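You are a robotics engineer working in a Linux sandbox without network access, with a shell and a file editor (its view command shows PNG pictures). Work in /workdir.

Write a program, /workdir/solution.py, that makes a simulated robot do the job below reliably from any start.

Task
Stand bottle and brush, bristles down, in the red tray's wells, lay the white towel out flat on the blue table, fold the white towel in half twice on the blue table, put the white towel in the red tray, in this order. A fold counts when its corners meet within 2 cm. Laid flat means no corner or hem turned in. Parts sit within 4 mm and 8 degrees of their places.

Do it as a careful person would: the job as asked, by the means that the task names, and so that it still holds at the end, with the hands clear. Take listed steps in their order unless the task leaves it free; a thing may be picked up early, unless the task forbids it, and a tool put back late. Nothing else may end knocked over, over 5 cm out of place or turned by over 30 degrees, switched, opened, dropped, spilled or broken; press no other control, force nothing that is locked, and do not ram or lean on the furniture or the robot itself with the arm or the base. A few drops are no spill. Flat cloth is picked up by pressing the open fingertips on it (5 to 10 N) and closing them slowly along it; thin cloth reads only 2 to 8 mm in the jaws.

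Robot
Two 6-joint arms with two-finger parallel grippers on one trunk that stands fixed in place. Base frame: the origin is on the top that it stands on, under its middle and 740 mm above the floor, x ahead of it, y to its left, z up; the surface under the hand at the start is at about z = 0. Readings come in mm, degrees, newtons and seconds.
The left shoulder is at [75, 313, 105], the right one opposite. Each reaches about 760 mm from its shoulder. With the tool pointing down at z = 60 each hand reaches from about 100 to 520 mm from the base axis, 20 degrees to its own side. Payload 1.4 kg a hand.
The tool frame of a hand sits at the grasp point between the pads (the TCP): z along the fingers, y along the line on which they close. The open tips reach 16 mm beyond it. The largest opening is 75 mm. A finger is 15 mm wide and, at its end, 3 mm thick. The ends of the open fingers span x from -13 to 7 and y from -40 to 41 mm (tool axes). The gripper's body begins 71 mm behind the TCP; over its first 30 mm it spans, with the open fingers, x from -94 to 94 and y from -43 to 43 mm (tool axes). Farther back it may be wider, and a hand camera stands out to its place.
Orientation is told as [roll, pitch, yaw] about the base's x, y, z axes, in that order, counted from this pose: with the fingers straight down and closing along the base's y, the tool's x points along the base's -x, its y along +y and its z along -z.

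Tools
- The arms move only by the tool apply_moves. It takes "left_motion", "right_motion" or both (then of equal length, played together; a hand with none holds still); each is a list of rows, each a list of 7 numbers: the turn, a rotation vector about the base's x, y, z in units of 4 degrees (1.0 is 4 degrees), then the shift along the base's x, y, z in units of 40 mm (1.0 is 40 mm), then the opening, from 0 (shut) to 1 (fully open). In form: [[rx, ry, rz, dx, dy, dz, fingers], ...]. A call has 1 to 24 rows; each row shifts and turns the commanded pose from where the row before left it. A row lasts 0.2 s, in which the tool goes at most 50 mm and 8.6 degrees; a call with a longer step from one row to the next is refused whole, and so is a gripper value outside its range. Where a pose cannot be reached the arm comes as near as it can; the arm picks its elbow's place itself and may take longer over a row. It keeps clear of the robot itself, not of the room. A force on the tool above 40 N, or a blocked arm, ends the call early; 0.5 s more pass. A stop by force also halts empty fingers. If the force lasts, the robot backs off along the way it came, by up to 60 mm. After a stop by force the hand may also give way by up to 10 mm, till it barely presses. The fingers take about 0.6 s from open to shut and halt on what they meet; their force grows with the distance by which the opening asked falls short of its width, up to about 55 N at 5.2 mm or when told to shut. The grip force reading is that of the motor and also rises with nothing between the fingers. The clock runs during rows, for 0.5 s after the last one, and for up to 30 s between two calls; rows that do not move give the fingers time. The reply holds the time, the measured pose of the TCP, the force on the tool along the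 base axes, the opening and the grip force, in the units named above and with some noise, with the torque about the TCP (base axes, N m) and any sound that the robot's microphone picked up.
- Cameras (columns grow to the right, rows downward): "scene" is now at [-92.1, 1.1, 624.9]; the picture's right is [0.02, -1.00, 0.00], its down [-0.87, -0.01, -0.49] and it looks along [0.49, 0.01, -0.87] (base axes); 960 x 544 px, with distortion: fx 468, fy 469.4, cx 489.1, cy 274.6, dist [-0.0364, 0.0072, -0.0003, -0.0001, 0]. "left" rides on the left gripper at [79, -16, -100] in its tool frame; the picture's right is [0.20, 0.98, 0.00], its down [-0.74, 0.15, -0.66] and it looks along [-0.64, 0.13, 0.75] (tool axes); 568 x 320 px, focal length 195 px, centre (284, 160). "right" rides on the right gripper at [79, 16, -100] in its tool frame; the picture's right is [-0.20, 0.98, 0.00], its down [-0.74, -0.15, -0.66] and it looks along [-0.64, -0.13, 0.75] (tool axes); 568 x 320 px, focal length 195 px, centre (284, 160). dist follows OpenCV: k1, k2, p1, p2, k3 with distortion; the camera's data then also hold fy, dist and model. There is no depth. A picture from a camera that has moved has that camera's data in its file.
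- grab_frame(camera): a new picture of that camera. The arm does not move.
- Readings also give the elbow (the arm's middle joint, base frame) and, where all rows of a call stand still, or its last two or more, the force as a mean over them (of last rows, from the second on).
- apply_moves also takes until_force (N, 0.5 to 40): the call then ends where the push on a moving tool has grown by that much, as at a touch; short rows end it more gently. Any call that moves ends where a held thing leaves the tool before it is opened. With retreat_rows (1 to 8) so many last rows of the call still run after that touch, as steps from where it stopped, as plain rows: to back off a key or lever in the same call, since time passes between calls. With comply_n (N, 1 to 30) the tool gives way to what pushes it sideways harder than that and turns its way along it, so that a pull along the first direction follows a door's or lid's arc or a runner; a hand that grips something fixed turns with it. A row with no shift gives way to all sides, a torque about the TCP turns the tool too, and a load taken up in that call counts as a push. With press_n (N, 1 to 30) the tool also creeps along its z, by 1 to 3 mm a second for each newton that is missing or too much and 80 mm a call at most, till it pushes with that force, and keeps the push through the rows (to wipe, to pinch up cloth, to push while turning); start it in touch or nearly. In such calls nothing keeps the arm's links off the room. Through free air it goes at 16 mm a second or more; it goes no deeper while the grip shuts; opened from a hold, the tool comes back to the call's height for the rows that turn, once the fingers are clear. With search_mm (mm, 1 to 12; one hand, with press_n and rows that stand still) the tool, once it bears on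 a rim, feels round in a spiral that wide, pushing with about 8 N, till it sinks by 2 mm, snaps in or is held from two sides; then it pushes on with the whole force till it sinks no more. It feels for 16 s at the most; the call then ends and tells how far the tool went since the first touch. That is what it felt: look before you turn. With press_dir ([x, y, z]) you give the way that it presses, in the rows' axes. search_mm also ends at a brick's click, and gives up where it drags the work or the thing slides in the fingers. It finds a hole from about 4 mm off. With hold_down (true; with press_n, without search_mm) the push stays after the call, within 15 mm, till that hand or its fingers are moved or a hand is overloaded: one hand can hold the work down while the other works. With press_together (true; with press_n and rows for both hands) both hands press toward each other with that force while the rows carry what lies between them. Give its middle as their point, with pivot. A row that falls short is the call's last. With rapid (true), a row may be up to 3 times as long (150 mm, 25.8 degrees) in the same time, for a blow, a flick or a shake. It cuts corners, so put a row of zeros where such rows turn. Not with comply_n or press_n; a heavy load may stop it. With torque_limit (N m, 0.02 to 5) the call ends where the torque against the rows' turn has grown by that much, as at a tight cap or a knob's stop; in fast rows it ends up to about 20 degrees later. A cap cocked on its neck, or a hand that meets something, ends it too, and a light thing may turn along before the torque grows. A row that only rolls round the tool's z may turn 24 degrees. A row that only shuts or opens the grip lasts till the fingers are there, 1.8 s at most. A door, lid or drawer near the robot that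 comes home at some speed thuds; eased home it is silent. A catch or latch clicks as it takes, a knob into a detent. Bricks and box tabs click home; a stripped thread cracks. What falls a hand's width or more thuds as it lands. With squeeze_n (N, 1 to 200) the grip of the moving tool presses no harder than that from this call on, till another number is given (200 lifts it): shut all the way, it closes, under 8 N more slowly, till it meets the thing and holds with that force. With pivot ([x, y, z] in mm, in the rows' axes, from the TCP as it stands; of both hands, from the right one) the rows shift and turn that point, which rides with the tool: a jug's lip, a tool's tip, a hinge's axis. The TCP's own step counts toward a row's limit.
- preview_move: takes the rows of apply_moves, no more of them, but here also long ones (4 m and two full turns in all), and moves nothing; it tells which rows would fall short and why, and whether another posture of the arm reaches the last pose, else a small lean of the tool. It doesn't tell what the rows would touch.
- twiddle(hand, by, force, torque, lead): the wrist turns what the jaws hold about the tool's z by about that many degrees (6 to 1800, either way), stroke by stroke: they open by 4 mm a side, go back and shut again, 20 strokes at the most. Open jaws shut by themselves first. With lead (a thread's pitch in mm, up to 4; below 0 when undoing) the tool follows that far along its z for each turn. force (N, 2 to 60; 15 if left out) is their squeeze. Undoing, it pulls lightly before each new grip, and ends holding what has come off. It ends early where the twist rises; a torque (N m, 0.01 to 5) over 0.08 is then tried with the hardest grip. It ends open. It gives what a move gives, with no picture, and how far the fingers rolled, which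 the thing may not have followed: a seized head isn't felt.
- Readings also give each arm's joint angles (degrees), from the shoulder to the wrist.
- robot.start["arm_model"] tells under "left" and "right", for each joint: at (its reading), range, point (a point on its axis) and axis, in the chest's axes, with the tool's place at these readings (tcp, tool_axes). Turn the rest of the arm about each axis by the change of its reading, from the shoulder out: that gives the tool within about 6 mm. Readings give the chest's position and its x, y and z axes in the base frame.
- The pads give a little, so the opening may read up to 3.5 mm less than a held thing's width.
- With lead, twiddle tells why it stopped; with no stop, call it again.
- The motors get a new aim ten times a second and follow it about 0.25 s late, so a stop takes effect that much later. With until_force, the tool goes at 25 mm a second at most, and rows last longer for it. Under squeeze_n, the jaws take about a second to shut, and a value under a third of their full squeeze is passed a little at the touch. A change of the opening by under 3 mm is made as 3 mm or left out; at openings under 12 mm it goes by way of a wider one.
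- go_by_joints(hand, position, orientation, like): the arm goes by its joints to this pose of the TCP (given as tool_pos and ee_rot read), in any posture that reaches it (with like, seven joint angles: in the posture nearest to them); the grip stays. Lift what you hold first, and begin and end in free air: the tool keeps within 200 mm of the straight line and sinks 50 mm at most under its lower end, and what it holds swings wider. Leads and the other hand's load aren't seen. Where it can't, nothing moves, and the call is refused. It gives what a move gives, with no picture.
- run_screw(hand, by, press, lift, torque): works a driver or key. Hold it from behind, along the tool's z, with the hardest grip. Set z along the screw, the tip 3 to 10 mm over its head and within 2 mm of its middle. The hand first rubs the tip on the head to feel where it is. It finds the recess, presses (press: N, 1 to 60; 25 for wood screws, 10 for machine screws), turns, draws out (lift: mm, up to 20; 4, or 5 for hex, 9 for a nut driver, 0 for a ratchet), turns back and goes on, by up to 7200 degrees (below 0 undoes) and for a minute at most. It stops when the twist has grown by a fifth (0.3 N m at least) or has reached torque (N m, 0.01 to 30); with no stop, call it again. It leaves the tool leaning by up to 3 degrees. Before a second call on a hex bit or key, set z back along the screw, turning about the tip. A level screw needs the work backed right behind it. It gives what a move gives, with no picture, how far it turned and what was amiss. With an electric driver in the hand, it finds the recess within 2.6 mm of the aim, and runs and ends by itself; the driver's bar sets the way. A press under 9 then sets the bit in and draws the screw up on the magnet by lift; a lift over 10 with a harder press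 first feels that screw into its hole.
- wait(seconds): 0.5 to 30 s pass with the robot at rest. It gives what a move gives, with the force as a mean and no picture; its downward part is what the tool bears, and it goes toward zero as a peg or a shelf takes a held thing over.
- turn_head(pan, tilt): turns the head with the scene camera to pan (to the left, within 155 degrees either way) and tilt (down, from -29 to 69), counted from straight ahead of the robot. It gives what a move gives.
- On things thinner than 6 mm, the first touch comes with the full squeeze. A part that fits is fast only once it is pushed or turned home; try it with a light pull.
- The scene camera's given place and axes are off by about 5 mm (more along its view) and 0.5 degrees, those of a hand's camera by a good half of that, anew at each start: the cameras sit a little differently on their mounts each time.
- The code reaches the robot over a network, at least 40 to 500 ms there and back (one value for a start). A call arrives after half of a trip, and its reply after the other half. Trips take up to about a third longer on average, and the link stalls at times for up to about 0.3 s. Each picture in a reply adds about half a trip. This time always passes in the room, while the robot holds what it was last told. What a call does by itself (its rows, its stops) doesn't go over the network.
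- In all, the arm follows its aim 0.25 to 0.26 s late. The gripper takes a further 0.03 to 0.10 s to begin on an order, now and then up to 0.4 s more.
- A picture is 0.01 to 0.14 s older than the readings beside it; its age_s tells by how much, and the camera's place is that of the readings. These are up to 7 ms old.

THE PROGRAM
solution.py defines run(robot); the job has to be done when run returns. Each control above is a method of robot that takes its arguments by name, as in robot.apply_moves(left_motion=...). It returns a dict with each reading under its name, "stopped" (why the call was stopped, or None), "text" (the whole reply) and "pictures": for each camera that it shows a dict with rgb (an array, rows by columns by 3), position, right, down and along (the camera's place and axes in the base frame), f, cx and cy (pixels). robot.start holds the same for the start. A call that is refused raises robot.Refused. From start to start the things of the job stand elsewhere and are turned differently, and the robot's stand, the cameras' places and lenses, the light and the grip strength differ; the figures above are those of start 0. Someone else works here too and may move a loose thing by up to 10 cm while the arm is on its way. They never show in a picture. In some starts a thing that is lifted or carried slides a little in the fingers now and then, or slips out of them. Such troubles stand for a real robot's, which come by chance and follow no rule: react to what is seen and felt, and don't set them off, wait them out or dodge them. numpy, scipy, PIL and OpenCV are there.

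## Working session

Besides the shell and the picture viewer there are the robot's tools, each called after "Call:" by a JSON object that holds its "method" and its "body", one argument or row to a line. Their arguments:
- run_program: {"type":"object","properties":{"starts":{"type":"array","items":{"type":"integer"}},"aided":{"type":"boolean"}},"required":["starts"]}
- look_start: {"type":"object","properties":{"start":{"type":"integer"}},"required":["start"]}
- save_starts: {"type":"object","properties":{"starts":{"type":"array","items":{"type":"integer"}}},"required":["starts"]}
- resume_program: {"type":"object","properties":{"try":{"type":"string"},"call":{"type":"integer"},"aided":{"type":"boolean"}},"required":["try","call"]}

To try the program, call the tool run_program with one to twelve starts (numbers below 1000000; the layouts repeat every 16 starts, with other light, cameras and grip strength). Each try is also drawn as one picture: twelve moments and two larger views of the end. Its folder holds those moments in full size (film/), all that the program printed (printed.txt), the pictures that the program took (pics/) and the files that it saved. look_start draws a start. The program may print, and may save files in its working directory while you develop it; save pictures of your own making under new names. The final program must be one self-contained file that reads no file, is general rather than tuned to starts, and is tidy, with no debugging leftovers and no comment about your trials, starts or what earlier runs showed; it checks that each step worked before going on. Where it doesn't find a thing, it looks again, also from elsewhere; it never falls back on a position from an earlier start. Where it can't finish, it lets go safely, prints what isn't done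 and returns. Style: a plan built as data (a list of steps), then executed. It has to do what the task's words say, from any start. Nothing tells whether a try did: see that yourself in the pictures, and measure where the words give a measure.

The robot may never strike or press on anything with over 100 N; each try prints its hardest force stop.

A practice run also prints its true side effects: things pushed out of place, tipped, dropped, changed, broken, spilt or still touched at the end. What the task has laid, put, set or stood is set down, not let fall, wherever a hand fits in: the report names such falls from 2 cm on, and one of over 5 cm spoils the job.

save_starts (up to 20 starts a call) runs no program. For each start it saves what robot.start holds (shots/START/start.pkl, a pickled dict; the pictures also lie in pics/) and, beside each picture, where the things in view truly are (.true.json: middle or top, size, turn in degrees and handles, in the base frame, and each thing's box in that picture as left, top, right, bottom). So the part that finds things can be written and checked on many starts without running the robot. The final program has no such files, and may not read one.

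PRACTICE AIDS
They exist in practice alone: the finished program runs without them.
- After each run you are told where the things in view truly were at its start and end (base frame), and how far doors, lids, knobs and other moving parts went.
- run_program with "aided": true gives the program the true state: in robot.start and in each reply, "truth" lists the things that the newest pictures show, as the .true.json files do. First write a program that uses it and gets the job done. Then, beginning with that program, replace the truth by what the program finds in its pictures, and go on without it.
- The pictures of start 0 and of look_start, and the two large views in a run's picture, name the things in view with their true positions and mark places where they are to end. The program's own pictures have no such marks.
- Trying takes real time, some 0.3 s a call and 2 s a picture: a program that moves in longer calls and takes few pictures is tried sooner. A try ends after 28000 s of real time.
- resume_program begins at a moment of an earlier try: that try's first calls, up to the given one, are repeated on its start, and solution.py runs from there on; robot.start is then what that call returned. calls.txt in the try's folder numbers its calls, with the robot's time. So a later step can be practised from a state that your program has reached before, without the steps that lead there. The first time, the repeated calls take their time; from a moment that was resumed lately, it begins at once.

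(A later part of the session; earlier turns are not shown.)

View /tmp/a.png

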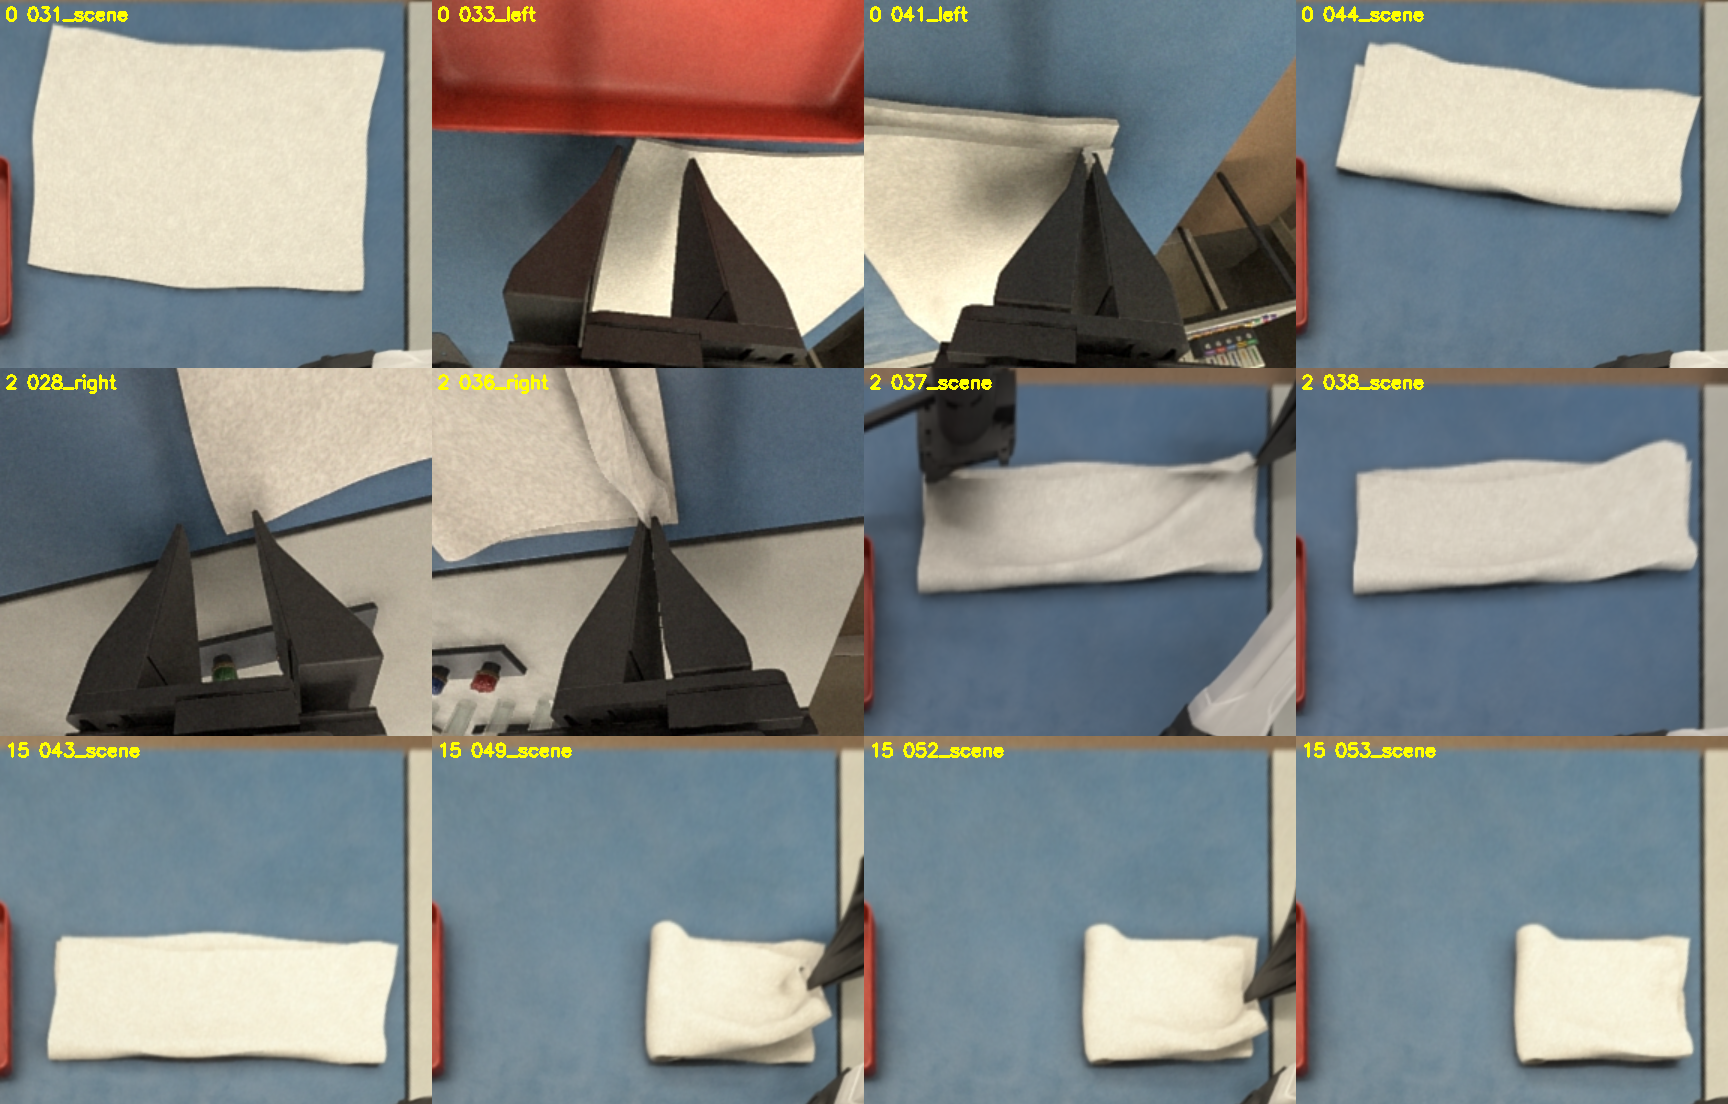

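```bash
cd /workdir && wc -l src/*.py && cat dev/mk.sh && cat src/i_cloth.py
```

```text
  124 src/a_geom.py
  124 src/b_rig.py
   68 src/c_view.py
  118 src/d_shapes.py
   75 src/e_find.py
   47 src/f_cell.py
  222 src/g_parts.py
  131 src/h_towel.py
  381 src/i_cloth.py
   49 src/z_plan.py
 1339 total
#!/bin/bash
cd /workdir; cat src/[a-z]_*.py dev/dbg2.py dev/$1.py > solution.py; python3 -m pyflakes solution.py 2>/dev/null | head; python3 -c "import ast;ast.parse(open('solution.py').read())"; date
# ---------------------------------------------------------------- handling the towel

# The opening to begin with, the inner fingertip's depth from the hem, the fingers' tilt toward the cloth, the push.
Pinch = namedtuple("Pinch", "gap depth tilt force")
FINE_PINCH, MIDDLING_PINCH, DEEP_PINCH = Pinch(32, 17, 10, 4), Pinch(42, 27, 9, 5), Pinch(50, 34, 10, 7)
INWARD = {"left": -1, "right": 1}


def lowest_tip(rotation, gap):
    """How far the lower fingertip lies under the tool's point."""
    return abs(rotation[2, 1]) * gap / 2 - rotation[2] @ BETWEEN_TIPS


def tool_pose(hand, tips, rotation):
    """The pose that has the fingertips at a point, with the rotation or as near to it as the arm allows."""
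    rotation = within_reach(hand, tips - rotation @ BETWEEN_TIPS + 8 * UP, rotation)
    return tips - rotation @ BETWEEN_TIPS, rotation


def touch_down(rig, hand, force):
    rig.nudge({hand: UP * (lowest_tip(rig.rotation(hand), rig.gap[hand]) + 5 - rig.position(hand)[2])},
              pace=6, until_force=12)
    rig.press([hand], force)
    if rig.position(hand)[2] - lowest_tip(rig.rotation(hand), rig.gap[hand]) > 26:
        raise Trouble("the fingers have not come down to the table")


def still_holding(rig, hands):
    if any(rig.opening(hand) < 0.7 for hand in hands):
        raise Trouble("the towel is not in the fingers")


def pinch(cell, hand, towel, spot, aside, inward, yaw, style, hover=30.0, trust=(40, 40)):
    """Pinch up the hem at aside from a spot of the outline; gives what seen_by_hand made of that spot.

    The hand's own sighting moves the spot by trust at most, along the hem and across it.
    """
    rig = cell.rig
    place = at_height(spot + aside + inward * style.depth / 2, hover + 25)
    outward = level(place - ARM_FOOT[hand])

    def pose(spot, twist):
        rotation = leaned(hand, place + 12 * outward, pointing(facing(yaw + twist), inward, style.tilt),
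                          outward - min(outward @ inward, 0) * inward)
        if rotation is None:
            raise Trouble("the towel is out of reach")
        inner_tip = rotation @ (BETWEEN_TIPS + [0, np.sign(rotation[:, 1] @ inward) * style.gap / 2, 0])
        return at_height(spot + aside + inward * style.depth - turn(-UP * twist) @ inner_tip,
                         hover + lowest_tip(rotation, style.gap)), rotation

    rig.travel({hand: pose(spot, 0)}, gap=style.gap)
    rig.settle({hand: pose(spot, 0)[0]}, 4.0)
    if all(rig.gap.values()):
        still_there(cell, towel)
    seen, twist = seen_by_hand(cell, hand, towel, spot)
    spot = spot + sum(way * np.clip((seen - spot) @ way, -most, most) for way, most in zip((left_of(inward), inward), trust))
    rig.go(hand, *pose(spot, twist), pace=20)
    rig.settle({hand: pose(spot, twist)[0]}, 1.5)
    touch_down(rig, hand, style.force)
    SHOW('pressed', [hand])
    count, still = int(style.gap / 8), (0 * UP, 0 * UP)
    closing = [(0 * UP, inward * 0.45 * style.gap / count, style.gap * (1 - row / count)) for row in range(1, count + 1)]
    rig.play({hand: [(*still, style.gap)] * 2 + closing + [(*still, 0)] * 3},
             press_n=style.force, press_dir=[0, 0, -1], squeeze_n=200)
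    rig.fingers([hand], 0)
    rig.lift_off([hand])
    SHOW('pinched', [hand])
    still_holding(rig, [hand])
    return spot, twist


def carry(rig, paths, pace):
    if not rig.move(paths, pace=pace):
        raise Trouble("a hand was stopped while it carried the towel")
    still_holding(rig, paths)


def slide(cell, towel, spots, ways):
    """Press on the cloth at a spot for each hand and slide it along the table."""
    rig, hovers = cell.rig, {}
    for hand in HANDS:
        farther = max(spots[hand], spots[hand] + ways[hand], key=lambda spot: span(spot - ARM_FOOT[hand]))
        hovers[hand] = tool_pose(hand, spots[hand] + 40 * UP, tool_pose(hand, farther + 40 * UP, facing(-45))[1])
    rig.travel(hovers, gap=16)
    rig.settle({hand: hovers[hand][0] for hand in HANDS}, 4.0)
    still_there(cell, towel)
    for hand in HANDS:
        rig.nudge({hand: UP * (12 - rig.fingertips(hand)[2])}, pace=6, until_force=12)
    rig.press(HANDS, 5)
    SHOW('slide')
    rig.nudge(ways, pace=12, press_n=5, press_dir=[0, 0, -1])
    SHOW('slid'); NOTE('ways', *ways.values())
    rig.lift_off(HANDS)
    rig.shift(HANDS, 40 * UP, pace=20)


def towel_lane(cell):
    """The y of the towel's left and right end where it lies on the blue table, as far from the tray as may be."""
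    right = cell.table[0, 1] + 18
    return {"left": right + TOWEL_LENGTH, "right": right}


def nearest_hem(y):
    """The least x at which the right hand can still work at a hem."""
    return max(172.0, ARM_FOOT["right"][0] + np.sqrt(max(150 ** 2 - (y - ARM_FOOT["right"][1]) ** 2, 0)))


# ---------------------------------------------------------------- laying it flat

def take_long_edge(cell, towel):
    """Pull the towel's left edge straight by its far corner, then take its near corner too."""
    rig = cell.rig
    corner, _, back = towel.corner(heading(45))
    pinch(cell, "right", towel, corner, 40 * back, left_of(back), bearing(-back), DEEP_PINCH, hover=40, trust=(10, 10))
    start = rig.position("right")
    pulled = np.array([615.0, min(start[1], -110.0), 60.0])
    trailing = towel.corner(heading(140))[0]
    trailing = pulled + min(span(trailing - pulled), 385) * level(trailing - pulled)
    edge = -np.degrees(np.arcsin(np.clip((trailing[1] + 220) / 350, 0.5, 0.75)))
    swung = at_height(trailing + 350 * heading(edge), 70)
    carry(rig, {"right": [(start + 25 * UP, rig.rotation("right")), (pulled, facing(0)), (swung, facing(-30))]}, 15)

    for _ in range(5):
        towel = survey_towel(cell, ["left"])
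        corner, _, short_edge = towel.corner(heading(edge + 140))
        crowding = corner[1] + 45 - cell.in_tray([0, -165, 0])[1]
        if crowding > 0:
            carry(rig, {"right": [(rig.position("right") + heading(-62) * (1.6 * crowding + 15), facing(-30))]}, 15)
            continue
        try:
            pinch(cell, "left", towel, corner, 14 * left_of(short_edge), short_edge, bearing(short_edge) + 90, DEEP_PINCH)
            return
        except Trouble:
            rig.withdraw(["left"])
    raise Trouble("the towel's second corner could not be taken")


def take_near_corners(cell, towel, ahead):
    """Pinch both near corners; gives for each hand where it saw its corner, and its twist."""
    sightings = {}
    for hand in HANDS:
        for style in (FINE_PINCH, MIDDLING_PINCH):
            try:
                sightings[hand] = pinch(cell, hand, towel, towel.near[hand], 13 * INWARD[hand] * left_of(ahead), ahead,
                                        bearing(ahead) - 90, style)
                break
            except Trouble:
                if cell.rig.gap[hand] or style is MIDDLING_PINCH:
                    raise
                cell.rig.withdraw([hand])
    return sightings


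def lay_towel(cell, margins, lag):
    """Hang the towel up by the held edge and lay it down away from the robot, the left hand behind by lag."""
    rig, lane = cell.rig, towel_lane(cell)
    rows = {hand: lane[hand] + INWARD[hand] * margins[hand] for hand in HANDS}
    nearest = next(x for x in range(185, 300, 5)
                   if leaned("right", np.array([x, rows["right"], 325]), facing(-90)) is not None)
    hung = {"left": np.array([nearest - lag, rows["left"], 325]), "right": np.array([nearest, rows["right"], 325])}

    held = {hand: rig.position(hand) for hand in HANDS}
    yaws = {hand: yaw_of(rig.rotation(hand)) for hand in HANDS}
    first, last = (points["right"] - points["left"] for points in (held, hung))
    centre, goal = held["left"] + first / 2, np.array([340, hung["left"][1] + last[1] / 2, 325])
    paths = {hand: [] for hand in HANDS}
    for share in np.arange(1, 9) / 8:
        half = heading(bearing(first) * (1 - share) + bearing(last) * share) \
            * (span(first) * (1 - share) + span(last) * share) / 2
        point = centre + (goal - centre) * [share, share, share ** 0.6]
        for hand in HANDS:
            paths[hand].append((point + INWARD[hand] * half, facing(yaws[hand] * (1 - share) - 90 * share)))
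    carry(rig, paths, 25)

    def poses(*stations):
        return {hand: [(at_height(hung[hand] + [x, 0, 0], z), facing(-90)) for x, z in stations] for hand in HANDS}

    carry(rig, poses((0, 325)), 25)
    cell.look('scene')
    carry(rig, poses((14, 300), (57, 250), (138, 158), (212, 78), (260, 42), (310, 34)), 16)
    SHOW('laid')
    rig.fingers(HANDS, 45, rows=2)
    rig.shift(HANDS, [22, 0, 5], 70 * UP, pace=14)


def smooth_towel(cell, towel):
    """Draw the towel square and taut by two corners."""
    lane, nearest = towel_lane(cell), min(corner[0] for corner in towel.near.values())
    if nearest > nearest_hem(lane["right"]) + 12:
        corners, outward, x = towel.near, -towel.ahead, np.clip(nearest - 35, nearest_hem(lane["right"]), 220)
    else:
        corners, outward, x = towel.far, towel.ahead, min(max(corner[0] for corner in towel.far.values()) + 25, 525)
    slide(cell, towel, {hand: corners[hand] - 30 * outward + 32 * INWARD[hand] * towel.left for hand in HANDS},
          {hand: np.array([x, lane[hand] - 4 * INWARD[hand], 0]) - corners[hand] for hand in HANDS})


def flatten_towel(cell):
    """Spread a crumpled towel; smooth one that is laid out, or turn it over where smoothing was not enough."""
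    towel = survey_towel(cell)
    if towel.area < 0.78 * TOWEL_LENGTH * TOWEL_WIDTH or towel.lengths().min() < 0.8 * TOWEL_LENGTH:
        take_long_edge(cell, towel)
        lay_towel(cell, {"left": 18, "right": 36}, 55 if cell.rig.opening("left") > 3.9 else 12)
        cell.smoothed = False
    elif towel.is_flat() or not cell.smoothed:
        smooth_towel(cell, towel)
        cell.smoothed = True
    else:
        take_near_corners(cell, towel, towel.ahead)
        lay_towel(cell, {"left": 12, "right": 12}, 5)
        cell.smoothed = False


def towel_lies_flat(cell):
    """Flat, all on the blue table, and with room for a hand between it and the tray."""
    towel = survey_towel(cell)
    NOTE('flat', towel.lengths(), towel.depths(), towel.is_flat(), round(towel.area / TOWEL_LENGTH / TOWEL_WIDTH, 3))
    return towel.is_flat() and over_table(towel.outline, cell.table, 1).all() and abs(bearing(towel.ahead)) < 5 \
        and towel.near["left"][1] < cell.in_tray([0, -165, 0])[1] - 18


# ---------------------------------------------------------------- folding and stowing it

def fold_away(cell):
    """First fold: both hands lay the near corners on the far ones.

    They stop short by the lip that unrolls from the fingers. The upper layer is laid a little to the right,
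    for it comes out longer on the inside of the second fold.
    """
    rig, towel = cell.rig, survey_towel(cell)
    ahead = level(sum(towel.far.values()) - sum(towel.near.values()))
    inward = {hand: INWARD[hand] * left_of(ahead) for hand in HANDS}
    offsets = {"left": 19 * inward["left"] - 14 * ahead, "right": 9 * inward["right"] - 11 * ahead}
    room = min(towel.near["right"][0] - nearest_hem(towel.near["right"][1]), towel.near["left"][0] - 160)
    pull = -ahead * np.clip(room, 8, 85)
    starts, far, twists, sags = {}, {}, {}, dict.fromkeys(HANDS, 0.0)
    for hand, (near, twists[hand]) in take_near_corners(cell, towel, ahead).items():
        starts[hand] = near + (offsets[hand] @ inward[hand]) * inward[hand] + pull
        far[hand] = towel.far[hand] + near - towel.near[hand] + pull
        NOTE('held', hand, rig.fingertips(hand) - near)
    cell.look('scene')

    def arc(*stations):
        return {hand: [tool_pose(hand, at_height(starts[hand] + share * (far[hand] + offsets[hand] - starts[hand]), z + sags[hand]),
                                 facing(bearing(ahead) - 90 + twists[hand])) for share, z in stations] for hand in HANDS}

    def sight():
        for hand in HANDS:
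            far[hand] = corner_seen(cell, hand, far[hand], level(ahead - inward[hand]), sags[hand])

    def close_in(share, z):
        carry(rig, arc((share, z)), 10)
        rig.settle({hand: poses[0][0] for hand, poses in arc((share, z)).items()}, 2.0)

    carry(rig, arc((0.0, 16)), 8)
    SHOW('pulled'); cell.look('scene')
    carry(rig, arc((0.08, 45), (0.28, 88), (0.5, 103), (0.7, 84), (0.8, 58), (0.86, 44)), 16)
    sight()
    close_in(0.965, 30)
    if rig.rotation("left")[2, 2] > -0.95:
        rig.nudge({"left": -12 * UP}, pace=6)
        rig.press(["left"], 2)
        sags["left"] = float(np.clip(rig.fingertips("left")[2] - 7, -5, 18))
        NOTE('sag', sags['left'])
        rig.lift_off(["left"], 10)
    sight()
    close_in(1.0, 20)
    SHOW('over'); NOTE('tips', rig.fingertips('left'), rig.fingertips('right')); cell.look('left'); cell.look('right'); cell.look('scene')
    rig.play({hand: [(0 * UP, 4 * ahead, gap) for gap in (14, 28)] for hand in HANDS})
    rig.shift(HANDS, 14 * ahead + 6 * UP, 70 * UP, pace=12)


def folded_to(cell, length, depth):
    """Whether the towel's outline is no larger than that of a true fold, nor much smaller."""
    towel = survey_towel(cell)
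    NOTE('size', towel.lengths(), towel.depths())
    excess = np.r_[towel.lengths() - length, towel.depths() - depth]
    return bool(np.all((excess > -30) & (excess < 30)))


def draw_strip(cell):
    """Slide the folded strip in line with the tray, with room for a hand between them."""
    towel, lane = survey_towel(cell), towel_lane(cell)
    length, back = towel.lengths().mean(), towel.depths().mean() / 2 - 38
    ends = {hand: (towel.near[hand] + towel.far[hand]) / 2 for hand in HANDS}
    goals = {hand: np.array([cell.tray[0][0] - 3, lane["right"] + length * (hand == "left"), 0]) for hand in HANDS}
    along = level(ends["left"] - ends["right"])
    spots = {hand: ends[hand] + 60 * INWARD[hand] * along + back * left_of(along) for hand in HANDS}
    slide(cell, towel, spots, {hand: goals[hand] + [-back, 60 * INWARD[hand], 0] - spots[hand] for hand in HANDS})


def strip_in_line(cell):
    towel = survey_towel(cell)
    ends = {hand: (towel.near[hand] + towel.far[hand]) / 2 for hand in HANDS}
    NOTE('in line', *ends.values())
    return all(abs(end[0] - cell.tray[0][0]) < 24 for end in ends.values()) \
        and ends["left"][1] < cell.in_tray([0, -165, 0])[1] - 36 and over_table(towel.outline, cell.table, 0).all()


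def fold_across(cell):
    """Second fold: the right hand lays the strip's left end on its right end, crease on crease."""
    rig, towel = cell.rig, survey_towel(cell)
    if towel.lengths().min() < 0.85 * TOWEL_LENGTH:
        raise Trouble("the towel does not lie as a strip")
    across = level(towel.far["right"] + towel.near["right"] - towel.far["left"] - towel.near["left"])
    ahead, grip = left_of(across), 70
    marks, middles = {}, {}
    for hand, outward in (("left", -across), ("right", across)):
        crease = towel.edge(towel.near[hand] + 40 * ahead - 35 * outward, -ahead)
        marks[hand], middles[hand] = (towel.edge(crease + depth * ahead, outward) for depth in (20, grip))

    def pose(tips, twist, tilt):
        return tool_pose("right", tips, pointing(facing(bearing(ahead) + twist), -across, tilt))

    def sight(end, tilt):
        rig.travel({"right": pose(marks[end] + 10 * ahead + 42 * UP, 0, tilt)}, gap=MIDDLING_PINCH.gap)
        seen, twist = seen_by_hand(cell, "right", towel, marks[end])
        return seen + turn(-UP * twist) @ (middles[end] - marks[end]) - middles[end], twist

    error, last_twist = sight("right", 40)
    target = middles["right"] + error
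    error = sight("left", -MIDDLING_PINCH.tilt)[0]
    source, twist = pinch(cell, "right", towel.moved(error), middles["left"] + error, 0 * UP, across, bearing(ahead),
                          MIDDLING_PINCH, hover=34, trust=(0, 20))
    start = rig.fingertips("right")
    NOTE('held', start - source); cell.look('scene'); NOTE('grip', grip)

    def arc(*stations):
        return {"right": [pose(at_height(start + share * (target - 14 * across - start), z),
                               twist + share * (last_twist - twist), tilt) for share, z, tilt in stations]}

    carry(rig, arc((0.08, 64, -8), (0.28, 134, 0), (0.5, 164, 15), (0.7, 140, 30), (0.85, 94, 40), (0.94, 52, 40)), 16)
    SHOW('short', ['right']); cell.look('scene')
    shift = target - middles["right"]
    seen = seen_by_hand(cell, "right", towel.moved(shift), marks["right"] + shift + 15 * ahead, beyond=across)[0]
    target = target + np.clip((seen - marks["right"] - shift) @ across, -20, 20) * across
    carry(rig, arc((1.0, 30, 40)), 10)
    rig.settle({"right": arc((1.0, 30, 40))["right"][0][0]}, 2.0)
    SHOW('over', ['right']); NOTE('tips', rig.fingertips('right'), target); cell.look('right'); cell.look('scene')
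    rig.fingers(["right"], 22, rows=2)
    rig.shift(["right"], 25 * across + 15 * UP, 10 * across + 55 * UP, pace=12)


def stow_towel(cell):
    """Take the packet by its crease and draw it over the rim into the tray."""
    rig, towel, gap = cell.rig, survey_towel(cell), 54
    inward = -towel.left
    crease = towel.edge((sum(towel.near.values()) + sum(towel.far.values())) / 4, towel.left)
    rotation = pointing(facing(bearing(towel.ahead)), inward, 63)
    hover = crease - 25 * inward + 25 * UP - rotation @ (BETWEEN_TIPS + [0, gap / 2, 0])
    rig.travel({"left": (hover, rotation)}, gap=gap)
    rig.settle({"left": hover}, 2.5)
    still_there(cell, towel)
    touch_down(rig, "left", 4)
    rig.nudge({"left": 37 * inward}, pace=7.5, press_n=4, press_dir=[0, 0, -1])
    SHOW('under', ['left'])
    for gap in (40, 26):
        rig.fingers(["left"], gap)
        rig.nudge({"left": -4 * UP})
    rig.fingers(["left"], 0, rows=2)
    rig.lift_off(["left"])
    SHOW('crease', ['left'])
    still_holding(rig, ["left"])

    def pose(y, z, tilt):
        return cell.in_tray([0, y, z]) + cell.tray_shift, pointing(facing(0), heading(-90), tilt)

    first = at_height(rig.position("left") - 30 * inward, 60), pointing(facing(0), inward, 50)
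    carry(rig, {"left": [first, pose(-250, 80, 35), pose(-210, 105, 35), pose(-130, 105, 35)]}, 14)
    carry(rig, {"left": [pose(-35, 95, 35), pose(15, 72, 15), pose(47, 46, 0)]}, 14)
    SHOW('stowed', ['left']); cell.look('scene')
    rig.fingers(["left"], 40)
    rig.shift(["left"], 90 * UP + 8 * inward, pace=15)


def towel_in_tray(cell):
    towel = survey_towel(cell)
    outline = (towel.outline - cell.tray[0]) @ cell.tray[1]
    NOTE('in tray', outline.min(0), outline.max(0))
    return bool(np.all((outline[:, :2] > [-110, -172]) & (outline[:, :2] < [125, 110])))
```

```bash
cd /workdir && cat src/h_towel.py src/z_plan.py
```

```text
# ---------------------------------------------------------------- seeing the towel

TOWEL_LENGTH, TOWEL_WIDTH = 420.0, 295.0


class Towel:
    """The towel's outline on the table, clockwise from above, as the scene camera sees it."""

    def __init__(self, outline):
        outline = outline[::-1] if cv2.contourArea(outline[:, :2].astype(np.float32), True) > 0 else outline
        self.outline = along_loop(outline, outline[:, :2], 1.0)[0]
        flat = self.outline[:, :2].astype(np.float32)
        self.area = cv2.contourArea(flat)
        self.ahead = heading(wrapped(cv2.minAreaRect(flat)[2], 90))
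        self.left = left_of(self.ahead)
        self.far, self.near = ({hand: self.corner(way * self.ahead + side * self.left)[0]
                                for hand, side in zip(HANDS, (1, -1))} for way in (1, -1))

    def corner(self, direction):
        """The outline's outermost point toward a direction, and the ways along the outline from it."""
        index = int(np.argmax(self.outline @ direction))
        run = lambda steps: np.take(self.outline, index + steps, 0, mode="wrap")
        return (at_height(run(0), 0), *(level(run(way * 110) - run(way * 20)) for way in (1, -1)))

    def edge(self, inside, direction):
        """Where the outline lies from a point within it toward a direction."""
        offsets = self.outline - at_height(inside, self.outline[0, 2])
        beside = (abs(offsets @ left_of(direction)) < 12) & (offsets @ direction > 0)
        if not beside.any():
            raise Trouble("the towel has not the shape that it should have")
        return at_height(inside, 0) + direction * np.median(offsets[beside] @ direction)

    def moved(self, shift):
        return Towel(self.outline + shift)

    def lengths(self):
        """From left to right, at the near and at the far edge."""
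        return np.array([span(row["left"] - row["right"]) for row in (self.near, self.far)])

    def depths(self):
        """From near to far, at the left and at the right end."""
        return np.array([span(self.far[hand] - self.near[hand]) for hand in HANDS])

    def is_flat(self):
        """A turned-in corner or hem, or a ruck, shortens a side or takes from the area."""
        return (self.area > 0.957 * TOWEL_LENGTH * TOWEL_WIDTH and max(np.ptp(self.lengths()), np.ptp(self.depths())) < 20
                and 0.95 < self.depths().min() / self.lengths().max() * TOWEL_LENGTH / TOWEL_WIDTH < 1.1)


def find_towel(view, table, arms=()):
    """The largest white patch on the table; arms are points along the upper arms, which are white too."""
    white = view.mask("white") * (view.light > 0.25)
    for point in arms:
        radius = 42 * view.focal[0] / max((point - view.origin) @ view.axes[2], 100)
        cv2.circle(white, tuple(int(pixel) for pixel in view.project(point)), int(radius), 0, -1)
    points = grid(table[0] + [40, 2], table[1] + [25, 0], 1.0, 5)
    bright = cv2.morphologyEx((sample(white, view.project(points)) > 0.5).astype(np.uint8), cv2.MORPH_OPEN, np.ones((5, 5)))
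    padded = cv2.morphologyEx(np.pad(bright, 20), cv2.MORPH_CLOSE, cv2.getStructuringElement(cv2.MORPH_ELLIPSE, (17, 17)))
    patches = blobs(padded[20:-20, 20:-20], 8000)
    if not patches:
        return None
    contour = max(cv2.findContours(patches[0].astype(np.uint8), cv2.RETR_EXTERNAL, cv2.CHAIN_APPROX_NONE)[0], key=len)
    contour = cv2.approxPolyDP(contour, 1.0, True)[:, 0]
    return Towel(points[contour[:, 1], contour[:, 0]])


def survey_towel(cell, hands=HANDS):
    """The towel as it is seen with these hands parked."""
    cell.park(hands)
    arms = [point for hand in hands for point in np.linspace(ARM_FOOT[hand] + 105 * UP, cell.rig.now[hand + "_elbow"], 20)]
    return cell.survey(lambda view: find_towel(view, cell.table, arms), "towel", park=False)


def still_there(cell, towel):
    """Make sure that the bare table does not show where the towel lay."""
    view, ways = cell.look("scene"), np.roll(towel.outline, -12, 0) - np.roll(towel.outline, 12, 0)
    inside = towel.outline[None] - 9 * np.array([left_of(level(way)) for way in ways])
    bare = sample(view.mask("table") * (1 - view.mask("white")) * (view.light > -0.35), view.project(inside))
    NOTE('still there', round(float(bare.mean()), 3))
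    if bare.mean() > 0.12:
        raise Trouble("the towel has been moved")


def corner_seen(cell, hand, guess, diagonal, sag):
    """The corner near a guess that points along a diagonal, for a hand that hangs lower than it reads by sag."""
    view, points = cell.look(hand), grid(guess - 50, guess + 50, 0.5, 4 + sag)
    white = (sample(view.mask("white"), view.project(points)) > 0.5).astype(np.uint8)
    within = np.linalg.norm((points - guess + 30 * diagonal)[..., :2], axis=2) < 20
    patches = blobs(cv2.morphologyEx(white, cv2.MORPH_OPEN, np.ones((3, 3))), 400)
    if not patches:
        return guess
    cloth = points[max(patches, key=lambda patch: (patch & within).sum())]
    corner = at_height(cloth[np.argmax(cloth @ diagonal)], 0)
    NOTE('corner', hand, guess, corner - guess)
    return corner if abs(corner - guess).max() < 45 else guess


def seen_by_hand(cell, hand, towel, spot, beyond=None):
    """Where a spot of the towel's outline lies for a hand, and by how much that hand must turn to be true to it.

    The hand's picture is matched with the outline; with beyond, only what lies that way from the fingertips.
    """
    view, half, slack = cell.look(hand), 70, 40
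    marks = view.mask("white") - view.mask("table") * (1 - view.mask("white"))
    around = grid(spot - half - slack, spot + half + slack - 0.5, 1.0, 0)
    known = np.where(over_table(around, cell.table, 4), -1, around[..., 1] < cell.table[0, 1] - 14).astype(np.float32)
    cv2.fillPoly(known, [np.round(towel.outline[:, :2] - around[0, 0, :2]).astype(np.int32)], 1)
    window = grid((-half, -half), (half, half), 1.0, 4)
    steps = -grid((-slack, -slack), (slack + 1, slack + 1), 1.0, 0)
    seen = spot
    for _ in range(2):
        fits = []
        for twist in range(-10, 11, 2):
            points = seen + window @ turn(UP * twist).T
            weight = np.exp(-np.sum(window[..., :2] ** 2, 2) / 2 / 34 ** 2)
            if beyond is not None:
                weight *= (points - view.on_plane(view.project(cell.rig.fingertips(hand)), 4)) @ beyond > 8
            patch = (sample(marks, view.project(points)) * weight).astype(np.float32)
            match = cv2.matchTemplate(known, patch, cv2.TM_CCORR) / (abs(patch).sum() + 1e-6)
            places = seen + steps @ turn(UP * twist).T
            merit = match - 3e-5 * np.sum((places - spot) ** 2, 2) - 1e-4 * twist ** 2
            best = np.unravel_index(np.argmax(merit), merit.shape)
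            fits.append((merit[best], match[best], places[best], twist))
        _, agreement, seen, twist = max(fits, key=lambda fit: fit[0])
    NOTE('hand sees', hand, spot, seen - spot, twist, round(agreement, 2))
    if agreement < 0.72:
        raise Trouble("the towel is not where it was")
    tool = at_height(cell.rig.position(hand), 0)
    return tool + turn(-UP * twist) @ (seen - tool), twist


# ---------------------------------------------------------------- the plan

Step = namedtuple("Step", "name act worked tries")
PLAN = [
    Step("stand the bottle in its well",
         lambda cell: stand_part(cell, "bottle"), lambda cell: part_stands(cell, "bottle"), 5),
    Step("stand the brush in its well",
         lambda cell: stand_part(cell, "brush"), lambda cell: part_stands(cell, "brush"), 5),
    Step("lay the towel out flat", flatten_towel, towel_lies_flat, 8),
    Step("fold the towel in half", fold_away, lambda cell: folded_to(cell, TOWEL_LENGTH, TOWEL_WIDTH / 2), 3),
    Step("draw the folded towel in line with the tray", draw_strip, strip_in_line, 3),
    Step("fold the towel in half again", fold_across, lambda cell: folded_to(cell, TOWEL_LENGTH / 2, TOWEL_WIDTH / 2), 3),
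    Step("put the towel in the tray", stow_towel, towel_in_tray, 3),
]


def let_go(cell):
    """Set down whatever the hands hold, and take them away."""
    rig = cell.rig
    for hand in HANDS:
        if rig.gap[hand] == 0 and rig.opening(hand) > 0.7:
            rig.go(hand, at_height(rig.position(hand), 40), pace=10, until_force=12)
    rig.withdraw(HANDS)


def carry_out(cell, step):
    for _ in range(step.tries):
        try:
            NOTE('STEP', step.act.__name__); _WATCH[0] = step.name.split()[2] if 'stand' in step.name else 'towel'
            step.act(cell)
        except (Trouble, cell.robot.Refused) as trouble:
            print(f"{step.name}: {trouble}"); SHOW('trouble')
            let_go(cell)
        try:
            if step.worked(cell):
                return True
            print('check failed:', step.name)
        except Trouble as trouble:
            print(f"{step.name}: {trouble}")
    return False


def run(robot):
    cell = Cell(robot)
    for index, step in enumerate(PLAN):
        if not carry_out(cell, step):
            print("Not done:", "; ".join(left.name for left in PLAN[index:]))
            break
    NOTE('STEP end'); cell.look('scene')
```

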